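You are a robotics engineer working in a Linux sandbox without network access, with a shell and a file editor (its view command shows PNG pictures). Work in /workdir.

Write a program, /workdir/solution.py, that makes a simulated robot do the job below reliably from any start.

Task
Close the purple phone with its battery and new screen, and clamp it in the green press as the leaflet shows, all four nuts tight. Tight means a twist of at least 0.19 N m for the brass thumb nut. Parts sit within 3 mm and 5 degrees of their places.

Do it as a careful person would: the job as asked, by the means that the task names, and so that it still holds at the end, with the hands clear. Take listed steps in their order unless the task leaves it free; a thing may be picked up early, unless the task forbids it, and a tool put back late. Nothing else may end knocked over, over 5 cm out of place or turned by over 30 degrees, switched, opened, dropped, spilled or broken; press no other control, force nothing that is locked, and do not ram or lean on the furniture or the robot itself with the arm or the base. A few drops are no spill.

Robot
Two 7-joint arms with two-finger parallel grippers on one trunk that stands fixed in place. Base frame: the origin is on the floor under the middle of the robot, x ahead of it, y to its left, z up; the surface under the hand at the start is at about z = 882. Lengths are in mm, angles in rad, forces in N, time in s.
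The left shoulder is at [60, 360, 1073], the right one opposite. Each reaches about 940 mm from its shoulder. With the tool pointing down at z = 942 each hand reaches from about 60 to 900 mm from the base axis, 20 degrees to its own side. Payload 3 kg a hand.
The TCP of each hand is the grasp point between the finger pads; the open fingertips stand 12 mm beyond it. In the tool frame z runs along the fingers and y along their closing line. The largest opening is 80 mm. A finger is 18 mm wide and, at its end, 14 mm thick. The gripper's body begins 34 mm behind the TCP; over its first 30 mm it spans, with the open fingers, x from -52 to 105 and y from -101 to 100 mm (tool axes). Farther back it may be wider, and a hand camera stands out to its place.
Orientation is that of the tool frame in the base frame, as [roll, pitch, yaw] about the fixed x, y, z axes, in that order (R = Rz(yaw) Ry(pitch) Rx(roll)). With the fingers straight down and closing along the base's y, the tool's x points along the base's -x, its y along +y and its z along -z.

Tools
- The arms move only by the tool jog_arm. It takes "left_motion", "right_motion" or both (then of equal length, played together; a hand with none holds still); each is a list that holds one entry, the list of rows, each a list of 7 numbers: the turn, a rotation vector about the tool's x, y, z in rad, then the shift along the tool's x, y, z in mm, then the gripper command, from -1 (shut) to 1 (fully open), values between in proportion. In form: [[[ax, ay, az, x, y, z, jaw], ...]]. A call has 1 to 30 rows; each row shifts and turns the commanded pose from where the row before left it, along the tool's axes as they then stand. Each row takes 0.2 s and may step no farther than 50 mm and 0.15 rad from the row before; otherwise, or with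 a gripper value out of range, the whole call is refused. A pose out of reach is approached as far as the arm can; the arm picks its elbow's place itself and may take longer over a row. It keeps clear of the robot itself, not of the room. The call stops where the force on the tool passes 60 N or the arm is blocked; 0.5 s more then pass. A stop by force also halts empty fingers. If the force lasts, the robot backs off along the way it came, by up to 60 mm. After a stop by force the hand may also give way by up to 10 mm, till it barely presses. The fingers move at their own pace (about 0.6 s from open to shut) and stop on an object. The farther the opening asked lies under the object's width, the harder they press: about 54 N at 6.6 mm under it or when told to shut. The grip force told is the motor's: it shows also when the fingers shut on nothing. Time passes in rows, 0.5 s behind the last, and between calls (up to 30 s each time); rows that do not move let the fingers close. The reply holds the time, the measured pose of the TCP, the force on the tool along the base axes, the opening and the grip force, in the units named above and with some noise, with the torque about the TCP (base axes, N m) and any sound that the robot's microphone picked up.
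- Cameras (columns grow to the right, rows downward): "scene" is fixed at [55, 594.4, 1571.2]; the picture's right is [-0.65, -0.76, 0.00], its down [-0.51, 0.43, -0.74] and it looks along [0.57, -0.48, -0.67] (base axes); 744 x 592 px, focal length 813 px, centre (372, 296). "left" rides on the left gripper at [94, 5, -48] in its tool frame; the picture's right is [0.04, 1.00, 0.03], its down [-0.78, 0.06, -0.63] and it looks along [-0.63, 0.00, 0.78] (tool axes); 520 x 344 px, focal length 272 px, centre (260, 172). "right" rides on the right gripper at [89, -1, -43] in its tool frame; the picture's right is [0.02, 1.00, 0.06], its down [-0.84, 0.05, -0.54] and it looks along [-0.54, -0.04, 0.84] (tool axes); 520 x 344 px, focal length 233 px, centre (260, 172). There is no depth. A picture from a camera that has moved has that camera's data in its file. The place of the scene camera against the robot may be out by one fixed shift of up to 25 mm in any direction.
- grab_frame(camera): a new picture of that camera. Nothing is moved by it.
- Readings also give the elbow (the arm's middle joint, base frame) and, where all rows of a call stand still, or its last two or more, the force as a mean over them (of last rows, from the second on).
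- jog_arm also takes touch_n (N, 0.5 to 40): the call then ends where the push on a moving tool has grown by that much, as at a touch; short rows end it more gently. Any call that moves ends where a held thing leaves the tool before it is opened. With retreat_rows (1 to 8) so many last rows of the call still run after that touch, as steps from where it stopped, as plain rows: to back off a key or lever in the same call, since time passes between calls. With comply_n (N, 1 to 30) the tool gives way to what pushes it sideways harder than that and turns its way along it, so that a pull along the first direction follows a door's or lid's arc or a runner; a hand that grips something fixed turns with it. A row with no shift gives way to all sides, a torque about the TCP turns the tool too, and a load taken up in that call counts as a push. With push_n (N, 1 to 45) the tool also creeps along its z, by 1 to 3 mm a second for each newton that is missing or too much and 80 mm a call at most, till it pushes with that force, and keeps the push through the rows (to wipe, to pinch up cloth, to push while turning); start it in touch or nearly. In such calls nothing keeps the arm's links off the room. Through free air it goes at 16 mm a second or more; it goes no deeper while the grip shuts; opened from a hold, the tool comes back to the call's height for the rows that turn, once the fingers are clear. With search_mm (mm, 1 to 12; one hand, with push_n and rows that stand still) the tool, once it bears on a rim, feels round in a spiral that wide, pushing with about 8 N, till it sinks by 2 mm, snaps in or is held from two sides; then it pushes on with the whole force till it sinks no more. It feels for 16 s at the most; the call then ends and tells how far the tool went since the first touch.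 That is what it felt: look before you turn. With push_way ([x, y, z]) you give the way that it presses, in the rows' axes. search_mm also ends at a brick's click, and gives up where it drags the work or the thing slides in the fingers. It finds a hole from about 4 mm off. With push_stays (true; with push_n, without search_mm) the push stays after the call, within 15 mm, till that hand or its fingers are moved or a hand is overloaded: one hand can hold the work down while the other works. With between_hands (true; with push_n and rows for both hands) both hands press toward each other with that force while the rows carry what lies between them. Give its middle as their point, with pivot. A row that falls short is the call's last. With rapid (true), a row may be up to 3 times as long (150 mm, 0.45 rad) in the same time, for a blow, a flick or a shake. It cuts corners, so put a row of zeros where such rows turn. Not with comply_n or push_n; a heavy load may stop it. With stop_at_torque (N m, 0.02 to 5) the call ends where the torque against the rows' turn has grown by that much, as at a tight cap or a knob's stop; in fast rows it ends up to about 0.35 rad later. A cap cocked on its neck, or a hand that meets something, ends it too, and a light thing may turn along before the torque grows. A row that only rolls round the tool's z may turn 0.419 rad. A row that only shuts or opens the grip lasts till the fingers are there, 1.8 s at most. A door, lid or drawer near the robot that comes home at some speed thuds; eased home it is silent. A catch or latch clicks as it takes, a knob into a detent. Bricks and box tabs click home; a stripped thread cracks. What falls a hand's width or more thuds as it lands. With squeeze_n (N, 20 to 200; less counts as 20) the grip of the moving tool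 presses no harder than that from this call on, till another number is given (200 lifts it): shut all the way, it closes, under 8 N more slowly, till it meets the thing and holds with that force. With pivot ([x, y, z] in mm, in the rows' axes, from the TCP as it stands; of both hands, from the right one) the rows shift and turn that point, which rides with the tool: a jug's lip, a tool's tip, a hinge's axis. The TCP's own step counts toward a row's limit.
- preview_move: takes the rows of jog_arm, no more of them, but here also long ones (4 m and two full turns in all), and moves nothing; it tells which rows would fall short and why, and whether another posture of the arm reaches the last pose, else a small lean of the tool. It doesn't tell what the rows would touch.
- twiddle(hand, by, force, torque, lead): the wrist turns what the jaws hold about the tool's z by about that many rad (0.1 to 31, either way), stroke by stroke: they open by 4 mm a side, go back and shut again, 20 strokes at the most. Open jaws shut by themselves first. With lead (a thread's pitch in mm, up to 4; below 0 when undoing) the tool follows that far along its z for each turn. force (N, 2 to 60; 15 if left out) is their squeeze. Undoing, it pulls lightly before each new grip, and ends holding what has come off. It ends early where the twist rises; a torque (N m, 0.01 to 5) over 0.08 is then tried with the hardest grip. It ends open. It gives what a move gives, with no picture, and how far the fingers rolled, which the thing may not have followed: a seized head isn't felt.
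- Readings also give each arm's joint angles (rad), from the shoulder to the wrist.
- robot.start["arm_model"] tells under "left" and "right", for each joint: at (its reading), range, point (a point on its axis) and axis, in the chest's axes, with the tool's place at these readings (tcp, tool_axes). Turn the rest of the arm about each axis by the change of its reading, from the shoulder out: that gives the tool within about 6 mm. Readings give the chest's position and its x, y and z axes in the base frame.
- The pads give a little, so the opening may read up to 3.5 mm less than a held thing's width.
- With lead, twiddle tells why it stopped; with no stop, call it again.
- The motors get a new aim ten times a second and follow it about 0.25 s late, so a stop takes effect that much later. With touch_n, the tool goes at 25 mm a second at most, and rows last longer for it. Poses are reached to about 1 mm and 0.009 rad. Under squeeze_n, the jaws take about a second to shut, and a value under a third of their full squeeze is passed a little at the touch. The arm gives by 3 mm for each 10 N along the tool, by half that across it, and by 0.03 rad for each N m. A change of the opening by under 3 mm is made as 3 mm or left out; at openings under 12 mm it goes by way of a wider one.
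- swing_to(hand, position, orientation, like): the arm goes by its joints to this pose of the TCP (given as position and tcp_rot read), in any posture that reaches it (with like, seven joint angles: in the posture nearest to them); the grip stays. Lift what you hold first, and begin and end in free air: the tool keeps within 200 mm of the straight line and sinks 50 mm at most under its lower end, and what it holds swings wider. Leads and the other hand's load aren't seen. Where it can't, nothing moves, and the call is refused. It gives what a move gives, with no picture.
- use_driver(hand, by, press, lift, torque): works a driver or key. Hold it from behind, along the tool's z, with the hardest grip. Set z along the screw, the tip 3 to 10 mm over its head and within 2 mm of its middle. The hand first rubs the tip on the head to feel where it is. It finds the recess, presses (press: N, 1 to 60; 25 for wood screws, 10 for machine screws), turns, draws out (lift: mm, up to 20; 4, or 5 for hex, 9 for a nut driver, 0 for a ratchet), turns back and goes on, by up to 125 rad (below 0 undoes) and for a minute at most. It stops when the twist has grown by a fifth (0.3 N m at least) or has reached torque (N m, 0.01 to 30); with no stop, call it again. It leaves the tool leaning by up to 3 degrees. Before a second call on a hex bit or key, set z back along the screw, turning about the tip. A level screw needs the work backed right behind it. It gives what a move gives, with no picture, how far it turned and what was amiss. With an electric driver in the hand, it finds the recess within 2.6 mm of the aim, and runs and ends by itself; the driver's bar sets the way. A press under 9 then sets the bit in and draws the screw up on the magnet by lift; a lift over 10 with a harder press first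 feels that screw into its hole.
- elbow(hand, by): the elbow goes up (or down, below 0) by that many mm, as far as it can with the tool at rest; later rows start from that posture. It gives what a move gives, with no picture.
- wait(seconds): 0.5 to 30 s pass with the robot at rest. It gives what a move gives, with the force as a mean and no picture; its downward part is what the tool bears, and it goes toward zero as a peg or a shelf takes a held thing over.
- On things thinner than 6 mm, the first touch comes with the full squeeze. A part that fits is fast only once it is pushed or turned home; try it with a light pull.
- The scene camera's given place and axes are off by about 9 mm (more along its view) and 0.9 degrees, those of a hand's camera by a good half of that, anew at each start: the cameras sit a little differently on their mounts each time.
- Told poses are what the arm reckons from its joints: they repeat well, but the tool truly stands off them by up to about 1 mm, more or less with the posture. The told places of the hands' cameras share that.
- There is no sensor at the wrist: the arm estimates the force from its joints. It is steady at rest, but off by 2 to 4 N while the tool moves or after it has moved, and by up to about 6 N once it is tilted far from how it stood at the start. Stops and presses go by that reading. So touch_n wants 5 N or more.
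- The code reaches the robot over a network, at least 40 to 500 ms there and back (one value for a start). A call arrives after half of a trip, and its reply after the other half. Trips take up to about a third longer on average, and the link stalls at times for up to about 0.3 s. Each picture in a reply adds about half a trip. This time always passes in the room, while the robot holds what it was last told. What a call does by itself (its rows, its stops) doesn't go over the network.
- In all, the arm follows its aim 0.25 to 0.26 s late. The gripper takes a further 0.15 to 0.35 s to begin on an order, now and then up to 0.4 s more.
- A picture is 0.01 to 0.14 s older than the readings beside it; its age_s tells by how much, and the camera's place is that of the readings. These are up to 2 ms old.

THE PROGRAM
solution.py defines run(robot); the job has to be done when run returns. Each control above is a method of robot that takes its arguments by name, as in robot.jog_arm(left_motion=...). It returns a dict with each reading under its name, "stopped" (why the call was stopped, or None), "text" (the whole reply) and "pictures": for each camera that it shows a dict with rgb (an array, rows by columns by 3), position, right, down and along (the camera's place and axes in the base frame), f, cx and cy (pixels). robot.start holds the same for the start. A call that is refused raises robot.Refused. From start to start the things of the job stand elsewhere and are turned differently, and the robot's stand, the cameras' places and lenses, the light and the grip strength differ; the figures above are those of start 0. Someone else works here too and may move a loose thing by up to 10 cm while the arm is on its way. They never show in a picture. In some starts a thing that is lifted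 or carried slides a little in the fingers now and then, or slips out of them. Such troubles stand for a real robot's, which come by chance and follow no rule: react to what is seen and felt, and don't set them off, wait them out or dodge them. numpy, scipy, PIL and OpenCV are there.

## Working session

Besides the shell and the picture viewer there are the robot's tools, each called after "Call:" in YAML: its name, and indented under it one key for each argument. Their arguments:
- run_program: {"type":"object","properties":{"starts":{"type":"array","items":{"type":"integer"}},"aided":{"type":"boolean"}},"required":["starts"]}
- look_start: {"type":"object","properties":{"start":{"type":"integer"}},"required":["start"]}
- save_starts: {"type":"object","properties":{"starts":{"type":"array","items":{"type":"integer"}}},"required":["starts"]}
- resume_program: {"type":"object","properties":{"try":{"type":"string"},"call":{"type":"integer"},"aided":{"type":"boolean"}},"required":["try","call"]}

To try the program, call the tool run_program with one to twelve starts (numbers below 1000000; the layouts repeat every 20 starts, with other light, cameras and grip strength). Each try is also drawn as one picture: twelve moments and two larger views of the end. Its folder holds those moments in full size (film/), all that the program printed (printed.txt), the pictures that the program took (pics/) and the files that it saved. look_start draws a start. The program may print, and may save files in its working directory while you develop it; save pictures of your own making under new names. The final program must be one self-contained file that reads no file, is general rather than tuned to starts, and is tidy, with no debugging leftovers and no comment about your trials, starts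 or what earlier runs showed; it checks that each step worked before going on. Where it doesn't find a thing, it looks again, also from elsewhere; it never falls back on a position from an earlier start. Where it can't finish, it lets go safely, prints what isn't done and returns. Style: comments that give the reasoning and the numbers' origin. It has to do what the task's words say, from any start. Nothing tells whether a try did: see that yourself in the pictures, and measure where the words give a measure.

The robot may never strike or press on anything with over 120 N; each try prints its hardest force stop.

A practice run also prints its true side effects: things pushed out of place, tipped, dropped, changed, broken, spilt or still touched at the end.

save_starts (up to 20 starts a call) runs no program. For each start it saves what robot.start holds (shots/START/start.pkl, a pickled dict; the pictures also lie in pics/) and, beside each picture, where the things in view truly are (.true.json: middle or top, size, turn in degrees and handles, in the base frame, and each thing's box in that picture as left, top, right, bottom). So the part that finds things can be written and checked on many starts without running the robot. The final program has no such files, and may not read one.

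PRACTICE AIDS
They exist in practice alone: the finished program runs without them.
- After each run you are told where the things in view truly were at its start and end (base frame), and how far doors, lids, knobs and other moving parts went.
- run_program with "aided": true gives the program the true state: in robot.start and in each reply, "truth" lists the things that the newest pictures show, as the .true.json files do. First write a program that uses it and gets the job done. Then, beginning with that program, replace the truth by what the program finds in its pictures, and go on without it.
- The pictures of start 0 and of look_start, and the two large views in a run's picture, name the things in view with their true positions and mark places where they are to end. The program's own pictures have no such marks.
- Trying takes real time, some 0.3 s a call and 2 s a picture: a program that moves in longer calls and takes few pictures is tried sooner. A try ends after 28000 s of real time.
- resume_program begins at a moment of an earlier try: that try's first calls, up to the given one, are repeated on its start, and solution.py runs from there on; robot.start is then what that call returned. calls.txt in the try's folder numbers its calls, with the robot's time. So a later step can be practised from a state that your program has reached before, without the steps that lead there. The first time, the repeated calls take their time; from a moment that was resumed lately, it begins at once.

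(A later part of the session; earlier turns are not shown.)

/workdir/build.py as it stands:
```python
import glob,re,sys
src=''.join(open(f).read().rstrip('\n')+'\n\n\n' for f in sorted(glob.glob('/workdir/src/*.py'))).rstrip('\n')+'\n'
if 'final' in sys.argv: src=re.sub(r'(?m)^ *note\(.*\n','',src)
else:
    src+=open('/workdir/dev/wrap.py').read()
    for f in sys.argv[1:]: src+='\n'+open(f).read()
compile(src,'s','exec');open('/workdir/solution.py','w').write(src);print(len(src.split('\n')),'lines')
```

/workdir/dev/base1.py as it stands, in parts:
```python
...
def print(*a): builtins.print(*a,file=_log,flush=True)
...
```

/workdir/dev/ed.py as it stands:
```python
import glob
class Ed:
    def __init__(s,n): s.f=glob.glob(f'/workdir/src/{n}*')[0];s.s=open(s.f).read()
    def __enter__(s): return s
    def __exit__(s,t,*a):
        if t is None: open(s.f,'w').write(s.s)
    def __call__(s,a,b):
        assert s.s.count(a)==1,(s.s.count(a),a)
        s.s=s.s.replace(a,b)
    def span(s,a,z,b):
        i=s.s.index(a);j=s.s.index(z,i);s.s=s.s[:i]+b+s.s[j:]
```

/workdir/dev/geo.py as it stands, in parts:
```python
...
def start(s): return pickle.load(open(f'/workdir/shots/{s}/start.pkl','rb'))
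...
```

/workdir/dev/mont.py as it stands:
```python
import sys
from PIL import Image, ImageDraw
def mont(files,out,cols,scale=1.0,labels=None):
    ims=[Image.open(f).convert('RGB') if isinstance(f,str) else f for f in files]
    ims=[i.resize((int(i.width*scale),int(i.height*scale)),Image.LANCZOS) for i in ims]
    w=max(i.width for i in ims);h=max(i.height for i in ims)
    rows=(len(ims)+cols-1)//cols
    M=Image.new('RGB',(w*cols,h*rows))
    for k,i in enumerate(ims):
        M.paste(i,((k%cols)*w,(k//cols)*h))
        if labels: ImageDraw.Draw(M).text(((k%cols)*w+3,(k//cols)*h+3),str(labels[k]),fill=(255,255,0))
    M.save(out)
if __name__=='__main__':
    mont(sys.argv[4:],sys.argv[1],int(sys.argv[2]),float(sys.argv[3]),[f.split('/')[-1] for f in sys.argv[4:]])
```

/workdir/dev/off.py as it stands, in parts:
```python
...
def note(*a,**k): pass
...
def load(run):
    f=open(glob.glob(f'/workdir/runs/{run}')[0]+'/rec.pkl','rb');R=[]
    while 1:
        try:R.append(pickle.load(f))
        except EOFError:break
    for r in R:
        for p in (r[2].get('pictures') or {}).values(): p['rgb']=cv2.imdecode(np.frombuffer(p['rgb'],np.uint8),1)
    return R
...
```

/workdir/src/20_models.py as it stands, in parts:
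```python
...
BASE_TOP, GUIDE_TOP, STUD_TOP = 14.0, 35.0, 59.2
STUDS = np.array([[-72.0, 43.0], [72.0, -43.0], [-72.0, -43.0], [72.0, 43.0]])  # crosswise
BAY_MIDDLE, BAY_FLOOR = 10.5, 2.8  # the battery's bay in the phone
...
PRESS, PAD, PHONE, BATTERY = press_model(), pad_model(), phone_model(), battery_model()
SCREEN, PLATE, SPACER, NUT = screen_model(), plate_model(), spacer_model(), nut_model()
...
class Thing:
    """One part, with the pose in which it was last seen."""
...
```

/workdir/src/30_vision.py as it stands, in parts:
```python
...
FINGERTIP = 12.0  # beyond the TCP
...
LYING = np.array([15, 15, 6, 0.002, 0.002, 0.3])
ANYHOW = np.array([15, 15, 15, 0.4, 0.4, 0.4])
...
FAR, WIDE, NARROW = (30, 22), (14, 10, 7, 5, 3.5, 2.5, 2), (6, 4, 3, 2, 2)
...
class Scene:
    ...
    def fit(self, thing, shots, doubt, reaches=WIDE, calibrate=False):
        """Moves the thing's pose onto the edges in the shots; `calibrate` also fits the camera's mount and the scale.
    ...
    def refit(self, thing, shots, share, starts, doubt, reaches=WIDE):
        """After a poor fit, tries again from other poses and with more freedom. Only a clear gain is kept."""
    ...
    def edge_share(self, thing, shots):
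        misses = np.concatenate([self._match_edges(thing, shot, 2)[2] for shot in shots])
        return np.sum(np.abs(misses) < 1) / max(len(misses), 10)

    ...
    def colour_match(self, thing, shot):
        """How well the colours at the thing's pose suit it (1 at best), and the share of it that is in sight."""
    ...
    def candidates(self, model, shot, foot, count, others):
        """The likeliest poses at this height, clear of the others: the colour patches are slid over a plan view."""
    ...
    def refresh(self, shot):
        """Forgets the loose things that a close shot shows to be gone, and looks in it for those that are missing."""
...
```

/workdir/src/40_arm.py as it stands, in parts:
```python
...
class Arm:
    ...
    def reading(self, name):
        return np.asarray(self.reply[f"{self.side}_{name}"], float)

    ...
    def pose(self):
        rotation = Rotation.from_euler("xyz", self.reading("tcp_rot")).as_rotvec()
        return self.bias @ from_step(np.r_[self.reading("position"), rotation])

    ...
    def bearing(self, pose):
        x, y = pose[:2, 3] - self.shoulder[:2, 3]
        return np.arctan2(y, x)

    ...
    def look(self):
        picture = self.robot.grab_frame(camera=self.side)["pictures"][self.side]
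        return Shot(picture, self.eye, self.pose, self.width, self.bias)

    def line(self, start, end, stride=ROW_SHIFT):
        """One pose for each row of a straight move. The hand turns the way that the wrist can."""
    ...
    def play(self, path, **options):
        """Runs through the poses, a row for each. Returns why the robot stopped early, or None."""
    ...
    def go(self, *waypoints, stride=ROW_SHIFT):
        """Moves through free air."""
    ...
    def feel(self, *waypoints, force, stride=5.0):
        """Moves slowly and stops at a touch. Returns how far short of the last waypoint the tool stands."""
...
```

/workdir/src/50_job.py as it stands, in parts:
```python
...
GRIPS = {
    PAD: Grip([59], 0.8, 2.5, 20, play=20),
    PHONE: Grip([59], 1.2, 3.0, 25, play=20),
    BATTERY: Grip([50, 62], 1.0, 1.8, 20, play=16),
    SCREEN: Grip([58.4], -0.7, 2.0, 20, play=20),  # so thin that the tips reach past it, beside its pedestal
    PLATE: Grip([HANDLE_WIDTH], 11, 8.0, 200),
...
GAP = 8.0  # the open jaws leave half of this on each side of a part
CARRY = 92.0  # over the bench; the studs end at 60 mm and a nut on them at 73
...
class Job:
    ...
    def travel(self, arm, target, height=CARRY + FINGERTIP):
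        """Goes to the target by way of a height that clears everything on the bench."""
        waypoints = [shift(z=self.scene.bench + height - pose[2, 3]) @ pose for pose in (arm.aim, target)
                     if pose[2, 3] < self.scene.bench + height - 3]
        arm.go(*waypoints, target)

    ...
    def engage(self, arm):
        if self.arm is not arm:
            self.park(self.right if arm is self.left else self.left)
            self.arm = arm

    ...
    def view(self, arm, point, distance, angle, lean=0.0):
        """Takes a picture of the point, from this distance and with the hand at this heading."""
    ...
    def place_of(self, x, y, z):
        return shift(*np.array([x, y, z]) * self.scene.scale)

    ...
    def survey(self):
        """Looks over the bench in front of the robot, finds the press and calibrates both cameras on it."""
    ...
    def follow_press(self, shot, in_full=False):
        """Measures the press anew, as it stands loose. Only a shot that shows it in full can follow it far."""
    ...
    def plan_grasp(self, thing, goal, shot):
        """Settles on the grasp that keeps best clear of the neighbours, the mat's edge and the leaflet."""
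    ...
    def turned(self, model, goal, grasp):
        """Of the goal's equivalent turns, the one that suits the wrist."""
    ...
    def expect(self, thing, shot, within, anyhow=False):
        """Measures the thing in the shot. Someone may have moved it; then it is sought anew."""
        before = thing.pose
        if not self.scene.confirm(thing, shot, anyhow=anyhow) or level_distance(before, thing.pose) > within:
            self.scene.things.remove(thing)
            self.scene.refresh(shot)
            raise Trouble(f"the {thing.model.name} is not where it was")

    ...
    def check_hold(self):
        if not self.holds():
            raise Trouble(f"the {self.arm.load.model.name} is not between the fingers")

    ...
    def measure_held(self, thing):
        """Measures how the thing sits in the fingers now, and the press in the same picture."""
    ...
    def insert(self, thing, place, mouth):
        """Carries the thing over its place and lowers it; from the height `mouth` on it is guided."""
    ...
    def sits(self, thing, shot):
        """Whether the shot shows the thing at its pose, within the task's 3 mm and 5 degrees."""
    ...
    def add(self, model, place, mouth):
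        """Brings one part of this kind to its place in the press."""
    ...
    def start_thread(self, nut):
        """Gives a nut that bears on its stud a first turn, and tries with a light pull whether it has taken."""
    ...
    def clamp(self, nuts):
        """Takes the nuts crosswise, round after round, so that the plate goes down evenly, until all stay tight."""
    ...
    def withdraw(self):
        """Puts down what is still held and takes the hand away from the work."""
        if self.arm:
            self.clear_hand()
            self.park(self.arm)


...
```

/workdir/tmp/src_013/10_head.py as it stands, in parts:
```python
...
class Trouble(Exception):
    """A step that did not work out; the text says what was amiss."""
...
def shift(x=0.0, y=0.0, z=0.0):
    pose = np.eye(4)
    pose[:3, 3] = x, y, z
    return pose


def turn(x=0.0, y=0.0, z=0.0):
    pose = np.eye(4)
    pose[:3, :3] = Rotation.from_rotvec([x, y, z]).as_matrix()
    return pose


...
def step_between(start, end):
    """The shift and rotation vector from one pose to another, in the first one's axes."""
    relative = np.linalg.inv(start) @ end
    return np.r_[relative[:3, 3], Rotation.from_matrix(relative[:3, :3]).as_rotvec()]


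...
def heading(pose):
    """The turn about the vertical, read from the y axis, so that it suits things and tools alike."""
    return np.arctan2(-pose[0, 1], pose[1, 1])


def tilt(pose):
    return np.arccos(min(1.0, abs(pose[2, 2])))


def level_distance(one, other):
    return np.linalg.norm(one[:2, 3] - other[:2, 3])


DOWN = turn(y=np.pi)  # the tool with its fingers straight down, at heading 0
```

View /workdir/tmp/a.png

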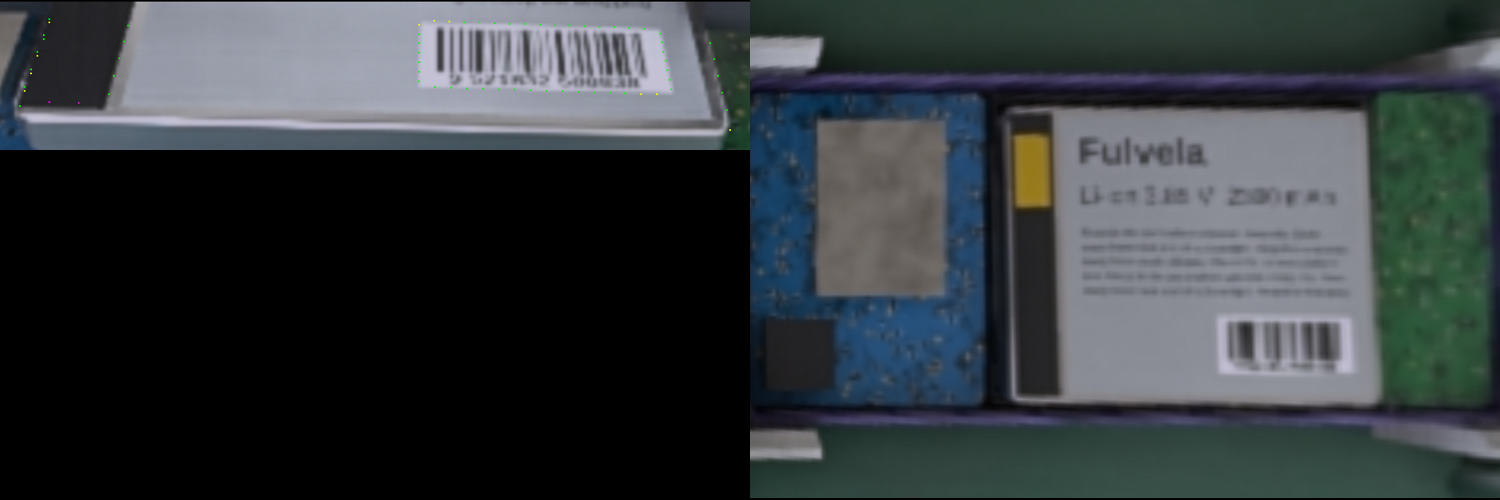

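```bash
cd /workdir && cat > dev/x_prev.py <<'E'
def _run(robot):
    job = Job(robot); job.scene.bench = 884; job.press = Thing(PRESS, shift(360, 277, 884) @ turn(z=0.227))
    def prev(arm, path):
        poses = [arm.aim] + path
        rows = [np.r_[s[3:], s[:3], 0].tolist() for s in (step_between(a, b) for a, b in zip(poses, poses[1:]))]
        return robot.preview_move(**{arm.side + "_motion": [rows]})["text"].replace("\n", " | ")[:420]
    for arm in (job.right, job.left):
        job.engage(arm)
        P = shift(288, 310, 884 + 110)
        top = arm.twist_range[1] - 0.4
        for k, tw in enumerate(np.arange(top, arm.twist_range[0] + 0.3, -0.5)):
            T = P @ turn(z=tw + arm.bearing(P)) @ DOWN
            path = arm.line(arm.aim, T)
            text = prev(arm, path[:30])
            arm.play(path + [T])
            m = step_between(T, arm.pose)
            bad = np.linalg.norm(m[:3]) > 2 or np.linalg.norm(m[3:]) > .02
            print(arm.side, "%.1f h%.0f" % (tw, np.degrees(heading(T))), np.round(arm.pose[:3, 3] - T[:3, 3], 1), np.round(arm.reading("joint angles"), 2), text if bad and k % 3 == 0 else "")
            if bad: arm.aim = arm.pose
E
python build.py dev/x_prev.py
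```

```text
1469 lines
```

Call:
run_program:
  starts: [118]
  aided: true

```text
start 118: the program ran to its end; ended at 56 s after 47 calls; force stops 0; side effects: none; picture: runs/015_start118/film.png
truly, at the start (base frame, mm): green screen press middle [360.0, 277.0, 912.0], turned 13.0 degrees; red press pad middle [378.0, 70.0, 898.0], turned 13.0 degrees; open purple phone middle [336.0, 386.0, 900.0], turned 16.0 degrees; pouch battery middle [592.0, 65.0, 897.0], turned 160.0 degrees; replacement screen middle [358.0, 155.0, 897.0], turned 13.0 degrees; red press pad middle [614.0, -25.0, 898.0], turned 12.0 degrees; pressure plate middle [534.0, 229.0, 911.0], turned -69.0 degrees; nylon spacer middle [548.0, 435.0, 893.0], turned 93.0 degrees; nylon spacer middle [589.0, 394.0, 893.0], turned -109.0 degrees; nylon spacer middle [455.0, 391.0, 893.0], turned 93.0 degrees; nylon spacer middle [504.0, 445.0, 893.0], turned 9.0 degrees; brass thumb nut middle [526.0, 359.0, 896.0], turned -159.0 degrees; brass thumb nut middle [598.0, 334.0, 896.0], turned 73.0 degrees; brass thumb nut middle [477.0, 421.0, 896.0], turned 152.0 degrees; brass thumb nut middle [473.0, 321.0, 896.0], turned 157.0 degrees; phone mat middle [336.0, 386.0, 890.0], turned -74.0 degrees
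truly, at the end (base frame, mm): green screen press middle [360.0, 277.0, 912.0], turned 13.0 degrees; red press pad middle [378.0, 70.0, 898.0], turned 13.0 degrees; open purple phone middle [336.0, 386.0, 900.0], turned 16.0 degrees; pouch battery middle [592.0, 65.0, 897.0], turned 160.0 degrees; replacement screen middle [358.0, 155.0, 897.0], turned 13.0 degrees; red press pad middle [614.0, -25.0, 898.0], turned 12.0 degrees; pressure plate middle [534.0, 229.0, 911.0], turned -69.0 degrees; nylon spacer middle [548.0, 435.0, 893.0], turned 93.0 degrees; nylon spacer middle [589.0, 394.0, 893.0], turned -109.0 degrees; nylon spacer middle [455.0, 391.0, 893.0], turned 93.0 degrees; nylon spacer middle [504.0, 445.0, 893.0], turned 9.0 degrees; brass thumb nut middle [526.0, 359.0, 896.0], turned -159.0 degrees; brass thumb nut middle [598.0, 334.0, 896.0], turned 73.0 degrees; brass thumb nut middle [477.0, 421.0, 896.0], turned 152.0 degrees; brass thumb nut middle [473.0, 321.0, 896.0], turned 157.0 degrees; phone mat middle [336.0, 386.0, 890.0], turned -74.0 degrees
truly, parts that move: bath lid turns from 0 (shut) to 105 (open) degrees: -0 at the start, -0 to -0 on the way, -0 at the end
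right 3.2 h-103 [-0.3  0.  -0.2] [ 0.78  0.65  0.61  1.45 -0.39  1.17 -3.04] 
right 2.7 h-131 [-0.4  0.1  0. ] [ 0.84  0.63  0.53  1.45 -0.34  1.15 -2.57] 
right 2.2 h-160 [-0.6  0.1  0.2] [ 0.89  0.61  0.46  1.45 -0.28  1.14 -2.1 ] 
right 1.7 h171 [ 0.2 -0.3  0.4] [ 0.94  0.6   0.39  1.46 -0.24  1.13 -1.62] 
right 1.2 h143 [-0.2  0.   0.2] [ 1.    0.59  0.31  1.46 -0.19  1.13 -1.15] 
right 0.7 h114 [-0.4  0.2  0. ] [ 1.08  0.57  0.2   1.46 -0.12  1.12 -0.68] 
right 0.2 h85 [-0.1  0.   0.2] [ 1.14  0.56  0.13  1.47 -0.08  1.11 -0.21] 
right -0.3 h57 [-0.1 -0.2  0.3] [ 1.2   0.56  0.06  1.47 -0.04  1.11  0.27] 
right -0.8 h28 [-0.4 -0.2  0.2] [ 1.25  0.56 -0.01  1.47  0.    1.11  0.75] 
right -1.3 h-1 [-0.3  0.3 -0.2] [ 1.31  0.56 -0.08  1.46  0.05  1.11  1.23] 
right -1.8 h-29 [-0.2 -0.3 -0.1] [ 1.39  0.57 -0.18  1.47  0.11  1.12  1.69] 
left 1.7 h84 [-0.6  0.1 -0.1] [-0.52 -1.36  0.81  3.03  0.79  1.44  1.02] 
left 1.2 h55 [-0.6  0.  -0.2] [-0.51 -1.35  0.8   3.03  0.79  1.43  0.52] 
left 0.7 h26 [-0.5 -0.2  0. ] [-0.52 -1.36  0.81  3.03  0.79  1.44  0.02] 
left 0.2 h-2 [-0.7 -0.1 -0.2] [-0.52 -1.36  0.81  3.03  0.79  1.44 -0.48] 
left -0.3 h-31 [-0.8  0.  -0.2] [-0.52 -1.36  0.8   3.03  0.79  1.44 -0.98] 
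left -0.8 h-60 [-0.4 -0.1 -0.3] [-0.52 -1.36  0.81  3.03  0.79  1.44 -1.48] 
left -1.3 h-88 [-0.3  0.  -0.2] [-0.52 -1.36  0.81  3.03  0.79  1.44 -1.97] 
left -1.8 h-117 [-0.4  0.2 -0.2] [-0.52 -1.36  0.81  3.03  0.79  1.43 -2.48] 
left -2.3 h-145 [-0.3  0.2 -0.3] [-0.52 -1.36  0.81  3.03  0.79  1.43 -2.97] 
left -2.8 h-174 [-0.3  0.2 -0.3] [-0.52 -1.36  0.81  3.03  0.79  1.43 -3.47] 
left -3.3 h157 [ 2.8 -0.9  2. ] [-0.42 -1.25  0.71  3.03  0.68  1.34 -3.64]
```

```bash
cd /workdir/dev; python - <<'E'
from off import *
R=load('014_start118')
print(R[153][2]['text']); print(np.round(R[153][1]['right_motion'][0],2))
R=load('015_start118'); print(R[3][2]['left_joint angles'],R[3][2]['left_elbow'],R[3][2]['left_position'])
E
grep -B3 -A1 "TROUBLE" ../runs/013_start118/log.txt | cut -c1-150 | head; grep -h "  go " ../runs/01[34]*/log.txt | awk '{gsub(/[\[\]]/,""); d=sqrt($10^2+$11^2+$12^2); if(d>2.5) print}' | cut -c1-120 | head -30
```

```text
time: 237.7
left_position: [380.2, 627.9, 1205.6]
left_tcp_rot: [3.138, -0.002, 3.142]
left_ft_force: [0.5, -0.1, -0.3]
left_ft_torque: [0.11, -0.08, -0.01]
left_gripper_width: 79.9
left_finger_force: 0.1
left_joint angles: [-1.246, -0.506, 0.436, 2.178, 0.204, 1.429, -0.888]
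left_elbow: [65.0, 266.0, 1385.9]
right_position: [288.8, 292.7, 989.3]
right_tcp_rot: [-3.138, -0.003, -2.913]
right_ft_force: [-0.1, 0.1, -0.2]
right_ft_torque: [0.07, -0.08, -0.09]
right_gripper_width: 17.3
right_finger_force: 41.0
right_joint angles: [1.054, 0.525, 0.222, 1.55, -0.124, 1.084, 1.077]
right_elbow: [157.1, -153.1, 1305.9]
right hand out of reach, approached as far as the arm can: row 9 (row 9: the arm would meet the other arm; short by 9.0 mm and 0.0 rad)
right joints allow a turn about the tool's z of: [0.0, -0.698]
chest position: [0.1, -0.1, 1073.0]
chest axes: [[1.0, 0.0001, -0.0001], [-0.0001, 1.0, 0.0001], [0.0001, -0.0001, 1.0]]
[[  0.    -0.    -0.     0.01  -0.03 -35.76  -1.  ]
 [  0.    -0.    -0.     0.01  -0.03 -35.76  -1.  ]
 [  0.     0.    -0.     0.    -0.     0.    -1.  ]
 [ -0.    -0.     0.     6.2   41.2   -0.02  -1.  ]
 [ -0.    -0.     0.     6.21  41.2   -0.02  -1.  ]
 [ -0.    -0.     0.     6.21  41.2   -0.02  -1.  ]
 [ -0.    -0.     0.     6.22  41.19  -0.01  -1.  ]
 [ -0.    -0.     0.     6.22  41.19  -0.01  -1.  ]
 [ -0.    -0.     0.     6.23  41.19  -0.01  -1.  ]
 [  0.    -0.     0.     0.     0.     0.    -1.  ]]
[-0.34, -0.475, -0.284, 2.189, -0.131, 1.414, -0.572] [-18.0, 357.1, 1390.1] [379.9, 626.7, 1204.1]
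144 221   off [-0.6 -0.3 -6.5 -0.4 -5.5 0.1]
145 223   down 17.41 [-2.5 -1.1 -17.4 -4.4 3.5 0.2] [-0.7 0.2 0.8] 17.80
.146 224   go left <285.2 301.0 957.6 h13.1 t0.1> [-2.6 -0.9 -20.0] [-4.4 3.5 0.2]
146 224 TROUBLE the left arm did not get where it was sent (it fell short)
146 224 END cpu 8.57
.259 413   go left <310.0 163.9 979.4 h-110.2 t0.4> -0.8 -0.4 2.5 2.8 -2.7 1.7
.466 829   go left <380.0 479.1 1195.4 h-0.0 t0.0> 3.5 1.4 -0.1 -1.6 -5.0 -12.6
.473 848   go right <380.0 -380.0 1195.4 h-0.0 t0.0> -3.5 -0.3 -0.3 0.4 -5.0 -6.0
.474 852   go left <316.5 80.3 955.0 h-30.1 t0.1> -2.1 1.6 0.7 -6.9 -4.6 -8.4
.492 886   go left <380.0 479.1 1195.4 h-0.0 t0.0> 2.8 1.5 0.7 0.6 2.0 -8.6
.499 903   go right <380.0 -380.0 1195.4 h-0.0 t0.0> -3.0 -1.0 0.8 0.4 -3.0 -8.0
.247 377   go left <280.6 230.0 992.9 h167.6 t0.1> 7.2 3.2 -2.4 27.0 -31.1 -552.9
.290 448   go left <503.7 40.2 985.6 h-107.5 t4.6> -0.2 -0.4 3.0 -5.2 -1.5 -1.0
.612 1127   go right <368.1 32.0 959.6 h156.6 t0.3> -2.7 0.9 -0.2 -2.5 -4.0 -6.6
.427 858   go left <467.3 20.1 956.7 h-21.3 t6.9> -0.6 2.6 0.0 0.3 2.0 -16.0
.352 564   go left <279.9 90.3 988.3 h-122.3 t6.5> -0.5 0.3 2.5 0.0 -1.4 -2.9
.450 746   go left <279.9 90.2 967.9 h-33.4 t6.5> -2.4 -1.2 -0.3 4.7 4.7 -16.2
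.143 221   go left <285.2 300.8 957.6 h13.1 t0.2> -0.7 -0.1 -6.5 -0.4 -0.4 -0.5
.146 224   go left <285.2 301.0 957.6 h13.1 t0.1> -2.6 -0.9 -20.0 -4.4 3.5 0.2
.406 646   go left <645.4 105.1 974.0 h144.6 t0.1> 2.5 -3.3 0.2 5.3 1.5 -2.6
.430 703   go left <507.1 118.5 974.0 h139.8 t0.1> 1.1 -3.3 -0.5 0.4 4.5 -9.2
.432 712   go left <656.3 187.0 977.4 h61.7 t0.1> -2.5 -0.7 -0.4 -2.2 -1.5 -10.1
.454 761   go left <654.7 189.0 974.0 h151.9 t0.1> 3.3 -2.2 -0.2 5.1 3.4 -11.9
.455 766   go left <514.6 204.1 973.0 h-31.7 t0.1> -3.2 0.7 1.7 -0.2 -4.4 -8.4
.146 228   go right <372.1 68.6 1026.6 h12.9 t0.0> 0.2 0.0 2.5 3.7 0.7 -3.7
.153 238   go right <286.5 301.2 990.1 h12.9 t0.1> -1.5 -8.8 0.6 2.2 1.7 -1.7
.167 262   go right <286.1 301.0 990.0 h12.9 t0.2> -2.5 -9.5 0.2 -0.8 3.7 3.1
.181 286   go right <287.3 301.9 990.8 h12.9 t0.2> -1.2 -10.3 0.1 -1.0 1.8 0.6
.195 308   go right <286.8 301.5 989.8 h12.9 t0.3> -2.1 -8.8 0.2 2.2 1.7 2.8
.209 331   go right <286.6 301.7 989.7 h12.9 t0.1> -1.5 -10.3 0.6 0.2 1.7 0.2
.223 355   go right <286.4 301.5 990.0 h12.9 t0.1> -1.3 -9.9 -0.2 2.2 1.7 1.4
.237 377   go right <286.8 301.2 990.2 h12.9 t0.1> -2.4 -9.2 -0.2 -1.0 0.8 -0.2
```

```bash
cd /workdir && python - <<'E'
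import sys; sys.path.insert(0,'dev')
from ed import Ed
with Ed(30) as r:
    r.span('    def confirm(','        match, sight = self.colour_match(thing, shot)\n        note(','''    def measure(self, thing, shots, reaches=WIDE, anyhow=False):
        """Fits a loose thing; with `anyhow` it need not lie level."""
        before, middle = thing.pose, shift(z=thing.model.height / 2)
        share = self.fit(thing, shots, LYING if tilt(before) < 0.03 else ANYHOW, reaches)
        if not anyhow:
            return share
        tips = [turn()] if thing.model.symmetry else [
            turn(lean * np.cos(way), lean * np.sin(way)) for lean in (0.7, 1.5) for way in np.arange(8) * np.pi / 4]
        return self.refit(thing, shots, share, [before @ middle @ tip @ np.linalg.inv(middle) for tip in tips], ANYHOW)

    def confirm(self, thing, shot, reaches=WIDE, anyhow=False):
        """Measures the thing and tells how well its edges and colours show: 0, with its pose unchanged, if not."""
        before = thing.pose
        share = self.measure(thing, [shot], reaches, anyhow)
''')
    r('''

def doubt_of(thing):
    return LYING if tilt(thing.pose) < 0.03 else ANYHOW
''','')
with Ed(40) as r:
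    r('''    def set_jaws(''','''    def straighten(self):
        """Takes the elbow, which wanders over many moves, back to where it began; the hand stays in its place."""
        with contextlib.suppress(self.robot.Refused):
            self.reply = self.robot.swing_to(hand=self.side, position=self.reading("position").tolist(),
                                             orientation=self.reading("tcp_rot").tolist(),
                                             like=list(self.robot.start[f"{self.side}_joint angles"]))
            note("  straight", self.side, self.reading("joint angles"), step_between(self.aim, self.pose), level=1)
            self.aim = self.pose

    def set_jaws(''')
with Ed(10) as r: r('import cv2\n','import contextlib\n\nimport cv2\n')
with Ed(50) as r:
    r('''self.scene.bench + 320) @ DOWN)
''','''self.scene.bench + 320) @ DOWN)
        arm.straighten()  # or its shoulder may stand in the other hand's way
''')
    r.span('    def expect(','        tool = thing.pose @ thing.grasp\n        self.balked','''    def give_up_on(self, thing, shot):
        """Someone has moved the thing. It is forgotten, and the same shot may show where it is now."""
        self.scene.things.remove(thing)
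        self.scene.refresh(shot)
        raise Trouble(f"the {thing.model.name} is not where it was")

    def approach(self, thing, goal):
        """Measures the thing and its neighbours from afar, and the thing again with the hand just over it."""
        scene, arm = self.scene, self.arm
        far = self.view(arm, thing.pose[:3, 3], 200, heading(self.press.pose))
        if not scene.confirm(thing, far, anyhow=True):
            self.give_up_on(thing, far)
        for other in scene.things:
            if other.loose and other is not thing and level_distance(other.pose, thing.pose) < 110:
                scene.confirm(other, far, NARROW)
        scene.refresh(far)
        shots = [far]
        for _ in range(3):  # it may take two views to show that it is tipped, which calls for another grasp
            planned = thing.pose
            self.plan_grasp(thing, goal, far)
            arm.opening = thing.span + GAP
            self.travel(arm, thing.pose @ thing.grasp @ shift(z=-38))
            shots.append(arm.look())
            scene.measure(thing, shots, anyhow=True)
            note("  lies", [round(scene.edge_share(thing, [shot]), 2).item() for shot in shots], thing.pose, truth=thing)
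            if scene.edge_share(thing, shots[-1:]) < 0.45:
                self.give_up_on(thing, shots[-1])
            if tilt(np.linalg.inv(planned) @ thing.pose) < 0.1:
                return
        raise Trouble(f"it cannot be told how the {thing.model.name} lies")

    def pick(self, thing):
        """Puts the fingers round the thing, grips it and lifts it off."""
        scene, arm, grip = self.scene, self.arm, GRIPS[thing.model]
''')
    r('''                self.pick(thing, goal)
''','''                self.approach(thing, goal)
                self.pick(thing)
''')
    r('''    def measure_held(self, thing):
        """Measures how the thing sits in the fingers now, and the press in the same picture."""''','''    def measure_held(self, thing, host):
        """Measures how the thing sits in the fingers now and, in the same picture, what it is to go into."""''')
    r('''        self.follow_press(shot)

''','''        self.follow_press(shot)
        if host is not self.press:  # the phone has half a millimetre of play between the guides
            scene.fit(host, [shot], STANDING, NARROW[1:])
            note("  host", scene.edge_share(host, [shot]), step_between(self.press.pose, host.pose) * [1, 1, 1, 1e3, 1e3, 1e3], truth=host)

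''')
    r('np.array([0.3, 0.3, 0.05, 0.0002, 0.0002, 0.003]), NARROW[1 - in_full:])','STANDING, NARROW if in_full else NARROW[1:])')
    r('''            scene.refit(press, [shot], share, [before] + scene.candidates(PRESS, shot, scene.bench, 2, []),
                        np.array([8, 8, 0.05, 0.0002, 0.0002, 0.08]))''','''            scene.refit(press, [shot], share, [before] + scene.candidates(PRESS, shot, scene.bench, 2, []), PUSHED)''')
    r('np.array([6, 6, 0.02, 1e-6, 1e-6, 1e-6]))','PUSHED)')
    r('np.array([1, 0.5, 0.1, 0.003, 0.02, 0.01])','HELD')
    r('np.array([5, 0.5, 3, 0.005, 0.2, 0.01])','SLID')
    r('np.array([0.15, 0.3, 2, 1e-6, 1e-6, 1e-6])','HELD_ROUND')
    r.span('    def insert(','    def sits(','''    def insert(self, thing, place):
        """Carries the thing over its place, lines it up there and lowers it until it touches."""
        arm, model = self.arm, thing.model
        if not model.symmetry:  # a round part's frame is turned to the hand's
            thing.grasp = turn(z=-heading(thing.grasp)) @ thing.grasp
        spin = np.linalg.inv(place.pose) @ self.turned(model, place.pose, thing.grasp)

        def tool(height, ahead=0.0):
            return place.pose @ spin @ shift(ahead, 0, height) @ thing.grasp

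        self.travel(arm, tool(self.scene.bench + CARRY - place.pose[2, 3]), CARRY + thing.grasp[2, 3])
        self.measure_held(thing, place.host)
        for ahead in (0, 0, 1.3, -1.3):  # the jaws centre it sideways, so a miss is most likely a lengthwise one
            arm.go(tool(place.depth + 5), stride=20)
            self.measure_held(thing, place.host)
            note("  off", ahead, step_between(tool(place.depth + 5), arm.pose) * [1, 1, 1, 1e3, 1e3, 1e3])
            # The fingers come to rest on the phone's rim before the battery is down.
            end = place.depth + FINGERTIP - thing.grasp[2, 3] if model is BATTERY else 0
            short = arm.feel(tool(place.depth + 3, ahead), tool(end - 2, ahead), force=10, stride=2) - 2
            note("  down", short, step_between(tool(end), arm.pose) * [1, 1, 1, 1e3, 1e3, 1e3], arm.reading("ft_force"), arm.width)
            # From half way down its guides it slides the rest by itself.
            if short < max(3.5, place.depth / 2) and (model is not NUT or self.start_thread(thing)):
                thing.pose = place.pose @ spin
                return
            self.check_hold()
            arm.go(shift(z=tool(place.depth + 5)[2, 3] - arm.aim[2, 3]) @ arm.aim, stride=10)
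        raise Trouble(f"the {model.name} does not go in")

''')
    r('''        thing.pose = self.press.pose @ place
        if thing.model is not NUT''','''        thing.pose = place.pose
        if thing.model is not NUT''')
    r('def add(self, model, place, mouth):','def add(self, model, place):')
    r('goal, loose = self.press.pose @ place, scene','goal, loose = place.pose, scene')
    r('self.insert(thing, place, mouth)','self.insert(thing, place)')
    r('''    def place_of(self, x, y, z):
        return shift(*np.array([x, y, z]) * self.scene.scale)

''','')
    r('''def hand_points(''','''class Place:
    """Where a part belongs: on or in which thing, at which offset, and how deep under the mouth of its guides."""

    def __init__(self, host, offset, depth):
        self.host, self.offset, self.depth = host, offset, depth

    @property
    def pose(self):
        return self.host.pose @ shift(*self.offset)


def hand_points(''')
    r.span('''        self.survey()
        self.add(PAD''','    def withdraw(','''        def place(host, x, y, height, mouth):
            return Place(host, np.array([x, y, height]) * self.scene.scale, (mouth - height) * self.scene.scale)

        self.survey()
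        press = self.press
        self.add(PAD, place(press, 0, 0, BASE_TOP, GUIDE_TOP))
        phone = self.add(PHONE, place(press, 0, 0, 20.0, GUIDE_TOP))
        self.add(BATTERY, place(phone, BAY_MIDDLE, 0, BAY_FLOOR, PHONE.height))
        self.add(SCREEN, place(press, 0, 0, 27.6, GUIDE_TOP))
        self.add(PAD, place(press, 0, 0, 30.4, GUIDE_TOP))
        self.add(PLATE, place(press, 0, 0, 36.2, STUD_TOP))
        for x, y in STUDS:
            self.add(SPACER, place(press, x, y, 44.2, STUD_TOP))
        self.clamp([self.add(NUT, place(press, x, y, STUD_TOP - 0.5, STUD_TOP)) for x, y in STUDS])

''')
    r('''        nut.turned = 0.0
        self.stroke''','''        self.check_hold()
        nut.turned = 0.0
        self.stroke''')
with Ed(30) as r:
    r('''ANYHOW = np.array([15, 15, 15, 0.4, 0.4, 0.4])
''','''ANYHOW = np.array([15, 15, 15, 0.4, 0.4, 0.4])
STANDING = np.array([0.3, 0.3, 0.02, 0.0001, 0.0001, 0.003])
PUSHED = np.array([8, 8, 0.02, 0.0001, 0.0001, 0.08])
HELD = np.array([1, 0.5, 0.1, 0.003, 0.02, 0.01])
HELD_ROUND = np.array([0.15, 0.3, 2, 0.0001, 0.0001, 0.0001])
SLID = np.array([5, 0.5, 3, 0.005, 0.2, 0.01])
''')
    r('HELD = np.array([1, 0.5, 0.1, 0.003, 0.02, 0.01])','HELD = np.array([1, 1, 0.1, 0.003, 0.02, 0.01])')
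E
python build.py
```

```text
1488 lines
```

Call:
run_program:
  starts: [118,129,122,108]
  aided: true

```text
start 118: the program ran to its end; ended at 1201 s after 582 calls; force stops 0; side effects: none; picture: runs/016_start118/film.png
truly, at the start (base frame, mm): green screen press middle [360.0, 277.0, 912.0], turned 13.0 degrees; red press pad middle [378.0, 70.0, 898.0], turned 13.0 degrees; open purple phone middle [336.0, 386.0, 900.0], turned 16.0 degrees; pouch battery middle [592.0, 65.0, 897.0], turned 160.0 degrees; replacement screen middle [358.0, 155.0, 897.0], turned 13.0 degrees; red press pad middle [614.0, -25.0, 898.0], turned 12.0 degrees; pressure plate middle [534.0, 229.0, 911.0], turned -69.0 degrees; nylon spacer middle [548.0, 435.0, 893.0], turned 93.0 degrees; nylon spacer middle [589.0, 394.0, 893.0], turned -109.0 degrees; nylon spacer middle [455.0, 391.0, 893.0], turned 93.0 degrees; nylon spacer middle [504.0, 445.0, 893.0], turned 9.0 degrees; brass thumb nut middle [526.0, 359.0, 896.0], turned -159.0 degrees; brass thumb nut middle [598.0, 334.0, 896.0], turned 73.0 degrees; brass thumb nut middle [477.0, 421.0, 896.0], turned 152.0 degrees; brass thumb nut middle [473.0, 321.0, 896.0], turned 157.0 degrees; phone mat middle [336.0, 386.0, 890.0], turned -74.0 degrees
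truly, at the end (base frame, mm): green screen press middle [357.0, 274.0, 912.0], turned 12.0 degrees; pressure plate middle [357.0, 274.0, 934.0], turned 12.0 degrees; nylon spacer middle [414.0, 327.0, 929.0], turned -105.0 degrees; nylon spacer middle [284.0, 299.0, 929.0], turned 94.0 degrees; nylon spacer middle [431.0, 249.0, 929.0], turned 13.0 degrees; brass thumb nut middle [431.0, 250.0, 939.0], turned -2.0 degrees; brass thumb nut middle [414.0, 328.0, 939.0], turned -116.0 degrees; brass thumb nut middle [300.0, 221.0, 939.0], turned -103.0 degrees; brass thumb nut middle [283.0, 299.0, 939.0], turned 100.0 degrees; bath run key middle [546.0, -324.0, 936.0], slid to -0.0 (shut 0.0, open 2.0); bath lid middle [626.0, -243.0, 999.0], turned to -0.0 degrees (shut 0.0, open 105.0); ultrasonic cleaning bath middle [601.0, -249.0, 940.0], turned -77.0 degrees; corroded circuit board middle [384.0, -150.0, 886.0], turned 96.0 degrees; steel drying tray middle [515.0, -575.0, 892.0], turned 103.0 degrees; phone mat middle [336.0, 386.0, 890.0], turned -74.0 degrees; corroded circuit board middle [372.0, -82.0, 886.0], turned 136.0 degrees
truly, parts that move: bath lid turns from 0 (shut) to 105 (open) degrees: -0 at the start, -0 to -0 on the way, -0 at the end; bath run key slides from 0 (shut) to 2 (open) mm: -0 at the start, -0 to -0 on the way, -0 at the end
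The phone is closed and clamped, all four nuts are tight.

start 129: the program ran to its end; ended at 613 s after 413 calls; force stops 0; side effects: none; picture: runs/016_start129/film.png
truly, at the start (base frame, mm): green screen press middle [456.0, 121.0, 911.0], turned -14.0 degrees; red press pad middle [437.0, -104.0, 896.0], turned -16.0 degrees; open purple phone middle [493.0, 227.0, 898.0], turned -10.0 degrees; pouch battery middle [595.0, -171.0, 895.0], turned -2.0 degrees; replacement screen middle [459.0, -24.0, 895.0], turned -16.0 degrees; red press pad middle [574.0, -263.0, 896.0], turned -14.0 degrees; pressure plate middle [642.0, -43.0, 909.0], turned -107.0 degrees; nylon spacer middle [715.0, 176.0, 890.0], turned -30.0 degrees; nylon spacer middle [613.0, 109.0, 890.0], turned 37.0 degrees; nylon spacer middle [687.0, 61.0, 890.0], turned 21.0 degrees; nylon spacer middle [659.0, 188.0, 890.0], turned -75.0 degrees; brass thumb nut middle [686.0, 141.0, 893.0], turned -56.0 degrees; brass thumb nut middle [641.0, 88.0, 893.0], turned 161.0 degrees; brass thumb nut middle [608.0, 207.0, 891.0], turned -46.0 degrees; brass thumb nut middle [620.0, 149.0, 893.0], turned 20.0 degrees; bath lid middle [473.0, -467.0, 996.0], turned to -0.0 degrees (shut 0.0, open 105.0)
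truly, at the end (base frame, mm): green screen press middle [456.0, 120.0, 911.0], turned -14.0 degrees; pressure plate middle [457.0, 120.0, 933.0], turned 166.0 degrees; nylon spacer middle [533.0, 144.0, 929.0], turned -34.0 degrees; nylon spacer middle [379.0, 96.0, 929.0], turned -81.0 degrees; brass thumb nut middle [686.0, 141.0, 893.0], turned -56.0 degrees; brass thumb nut middle [644.0, 104.0, 899.0], turned 164.0 degrees; brass thumb nut middle [398.0, 177.0, 945.0], turned 117.0 degrees; brass thumb nut middle [514.0, 63.0, 944.0], turned -158.0 degrees; bath lid middle [473.0, -467.0, 996.0], turned to -0.0 degrees (shut 0.0, open 105.0); bath run key middle [366.0, -505.0, 933.0], slid to -0.0 (shut 0.0, open 2.0); ultrasonic cleaning bath middle [448.0, -461.0, 937.0], turned -104.0 degrees; corroded circuit board middle [328.0, -294.0, 883.0], turned 38.0 degrees; corroded circuit board middle [309.0, -213.0, 883.0], turned 102.0 degrees; phone mat middle [493.0, 228.0, 888.0], turned -100.0 degrees
truly, parts that move: bath lid turns from 0 (shut) to 105 (open) degrees: -0 at the start, -0 to -0 on the way, -0 at the end; bath run key slides from 0 (shut) to 2 (open) mm: -0 at the start, -0 to -0 on the way, -0 at the end
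Not done, the phone is not clamped: a nut could not be put in: the nut is not where it was.

start 122: the program ran to its end; ended at 208 s after 170 calls; force stops 0; side effects: none; picture: runs/016_start122/film.png
truly, at the start (base frame, mm): green screen press middle [579.0, 152.0, 899.0], turned -6.0 degrees; red press pad middle [580.0, -43.0, 884.0], turned -5.0 degrees; open purple phone middle [529.0, 281.0, 886.0], turned 3.0 degrees; pouch battery middle [772.0, -89.0, 884.0], turned -171.0 degrees; replacement screen middle [587.0, 44.0, 883.0], turned -5.0 degrees; red press pad middle [771.0, -175.0, 885.0], turned 1.0 degrees; pressure plate middle [763.0, 24.0, 899.0], turned 104.0 degrees; nylon spacer middle [801.0, 273.0, 879.0], turned 77.0 degrees; nylon spacer middle [798.0, 226.0, 879.0], turned 3.0 degrees; nylon spacer middle [816.0, 150.0, 879.0], turned -66.0 degrees; nylon spacer middle [729.0, 240.0, 879.0], turned 102.0 degrees; brass thumb nut middle [760.0, 214.0, 882.0], turned 41.0 degrees; brass thumb nut middle [754.0, 169.0, 882.0], turned -27.0 degrees; brass thumb nut middle [726.0, 284.0, 882.0], turned -155.0 degrees; brass thumb nut middle [714.0, 145.0, 882.0], turned -35.0 degrees; phone mat middle [529.0, 281.0, 876.0], turned -87.0 degrees
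truly, at the end (base frame, mm): green screen press middle [579.0, 152.0, 899.0], turned -6.0 degrees; red press pad middle [579.0, 153.0, 887.0], turned -6.0 degrees; open purple phone middle [529.0, 256.0, 886.0], turned 1.0 degrees; pouch battery middle [772.0, -89.0, 884.0], turned -171.0 degrees; replacement screen middle [587.0, 44.0, 883.0], turned -5.0 degrees; red press pad middle [771.0, -175.0, 885.0], turned 1.0 degrees; pressure plate middle [763.0, 24.0, 899.0], turned 104.0 degrees; nylon spacer middle [801.0, 273.0, 879.0], turned 77.0 degrees; nylon spacer middle [798.0, 226.0, 879.0], turned 3.0 degrees; nylon spacer middle [816.0, 150.0, 879.0], turned -66.0 degrees; nylon spacer middle [729.0, 240.0, 879.0], turned 102.0 degrees; brass thumb nut middle [760.0, 214.0, 882.0], turned 41.0 degrees; brass thumb nut middle [754.0, 169.0, 882.0], turned -27.0 degrees; brass thumb nut middle [726.0, 284.0, 882.0], turned -155.0 degrees; brass thumb nut middle [714.0, 145.0, 882.0], turned -35.0 degrees; corroded circuit board middle [538.0, -254.0, 871.0], turned 103.0 degrees
truly, parts that move: bath run key slides from 0 (shut) to 2 (open) mm: -0 at the start, -0 to -0 on the way, -0 at the end
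Not done, the phone is not clamped: a phone could not be put in: the left arm did not get where it was sent (stopped in row 3 (left hand): the held thing left the tool; the commanded pose is now the measured one).

start 108: the program ran to its end; ended at 748 s after 422 calls; force stops 0; side effects: none; picture: runs/016_start108/film.png
truly, at the start (base frame, mm): green screen press middle [415.0, 86.0, 900.0], turned 11.0 degrees; red press pad middle [402.0, -140.0, 886.0], turned -14.0 degrees; open purple phone middle [475.0, 213.0, 888.0], turned -7.0 degrees; pouch battery middle [594.0, -189.0, 885.0], turned -164.0 degrees; replacement screen middle [422.0, -58.0, 884.0], turned -14.0 degrees; red press pad middle [583.0, -280.0, 886.0], turned -7.0 degrees; pressure plate middle [612.0, -48.0, 899.0], turned 83.0 degrees; nylon spacer middle [677.0, 167.0, 880.0], turned 145.0 degrees; nylon spacer middle [694.0, 112.0, 880.0], turned 135.0 degrees; nylon spacer middle [524.0, -59.0, 875.0], turned 1.0 degrees; nylon spacer middle [651.0, 185.0, 880.0], turned -78.0 degrees; brass thumb nut middle [634.0, 153.0, 883.0], turned -138.0 degrees; brass thumb nut middle [625.0, 106.0, 883.0], turned -139.0 degrees; brass thumb nut middle [601.0, 193.0, 883.0], turned 28.0 degrees; brass thumb nut middle [585.0, 107.0, 883.0], turned -113.0 degrees; phone mat middle [475.0, 213.0, 878.0], turned -97.0 degrees
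truly, at the end (base frame, mm): green screen press middle [413.0, 86.0, 900.0], turned 11.0 degrees; pressure plate middle [413.0, 86.0, 922.0], turned 10.0 degrees; nylon spacer middle [487.0, 58.0, 917.0], turned -77.0 degrees; brass thumb nut middle [472.0, 139.0, 928.0], turned 71.0 degrees; brass thumb nut middle [488.0, 58.0, 928.0], turned 54.0 degrees; brass thumb nut middle [354.0, 33.0, 928.0], turned -153.0 degrees; brass thumb nut middle [338.0, 113.0, 928.0], turned 91.0 degrees; bath lid middle [506.0, -496.0, 986.0], turned to -0.0 degrees (shut 0.0, open 105.0); bath run key middle [403.0, -545.0, 923.0], slid to -0.0 (shut 0.0, open 2.0); ultrasonic cleaning bath middle [481.0, -492.0, 927.0], turned -97.0 degrees; corroded circuit board middle [336.0, -314.0, 873.0], turned 122.0 degrees; corroded circuit board middle [349.0, -216.0, 873.0], turned 76.0 degrees; phone mat middle [475.0, 213.0, 878.0], turned -97.0 degrees; screen mat middle [413.0, -98.0, 877.0], turned -104.0 degrees
truly, parts that move: bath lid turns from 0 (shut) to 105 (open) degrees: -0 at the start, -0 to -0 on the way, -0 at the end; bath run key slides from 0 (shut) to 2 (open) mm: -0 at the start, -0 to -0 on the way, -0 at the end
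The phone is closed and clamped, all four nuts are tight.
```

```bash
cd /workdir && ls && ls runs 2>/dev/null | tail -20; cat dev/sm.sh; cat dev/lg.sh; wc -l src/*.py
```

```text
build.py
dev
pics
runs
shots
solution.py
src
start0
tmp
013_start101
013_start102
013_start103
013_start104
013_start105
013_start108
013_start109
013_start111
013_start113
013_start116
013_start118
013_start119
014_start102
014_start109
014_start118
015_start118
016_start108
016_start118
016_start122
016_start129
#!/bin/bash
# summary of a batch
for d in /workdir/runs/$1*; do echo "== $(basename $d): $(cat $d/printed.txt | cut -c1-150)"; grep "TROUBLE\|SOUND\|CRASH\|aside\|  gone\|fallen\|refit\|^[0-9].*STOP" $d/log.txt | cut -c1-${W:-140} | head -${N:-10}
awk '$3=="down" && $4>3.5 {printf "%s down %s; ",$1,$4} $3=="pull" && $4>0.4 {printf "%s pull %s; ",$1,$4} $3=="NUT"{n=$4} $3=="twist"{printf "%s:%s@%s ",n,$4,$5} END{print ""}' $d/log.txt; done
#!/bin/bash
# lg.sh run from to [exclude]
sed 's/^\.//' /workdir/runs/$1/log.txt | awk -v a=$2 -v b=$3 '$1+0>=a && $1+0<=b' | grep -v "${4:-confirm\|  go }" | cut -c1-${W:-150}
   85 src/10_head.py
  208 src/20_models.py
  405 src/30_vision.py
  150 src/40_arm.py
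  587 src/50_job.py
 1435 total
```

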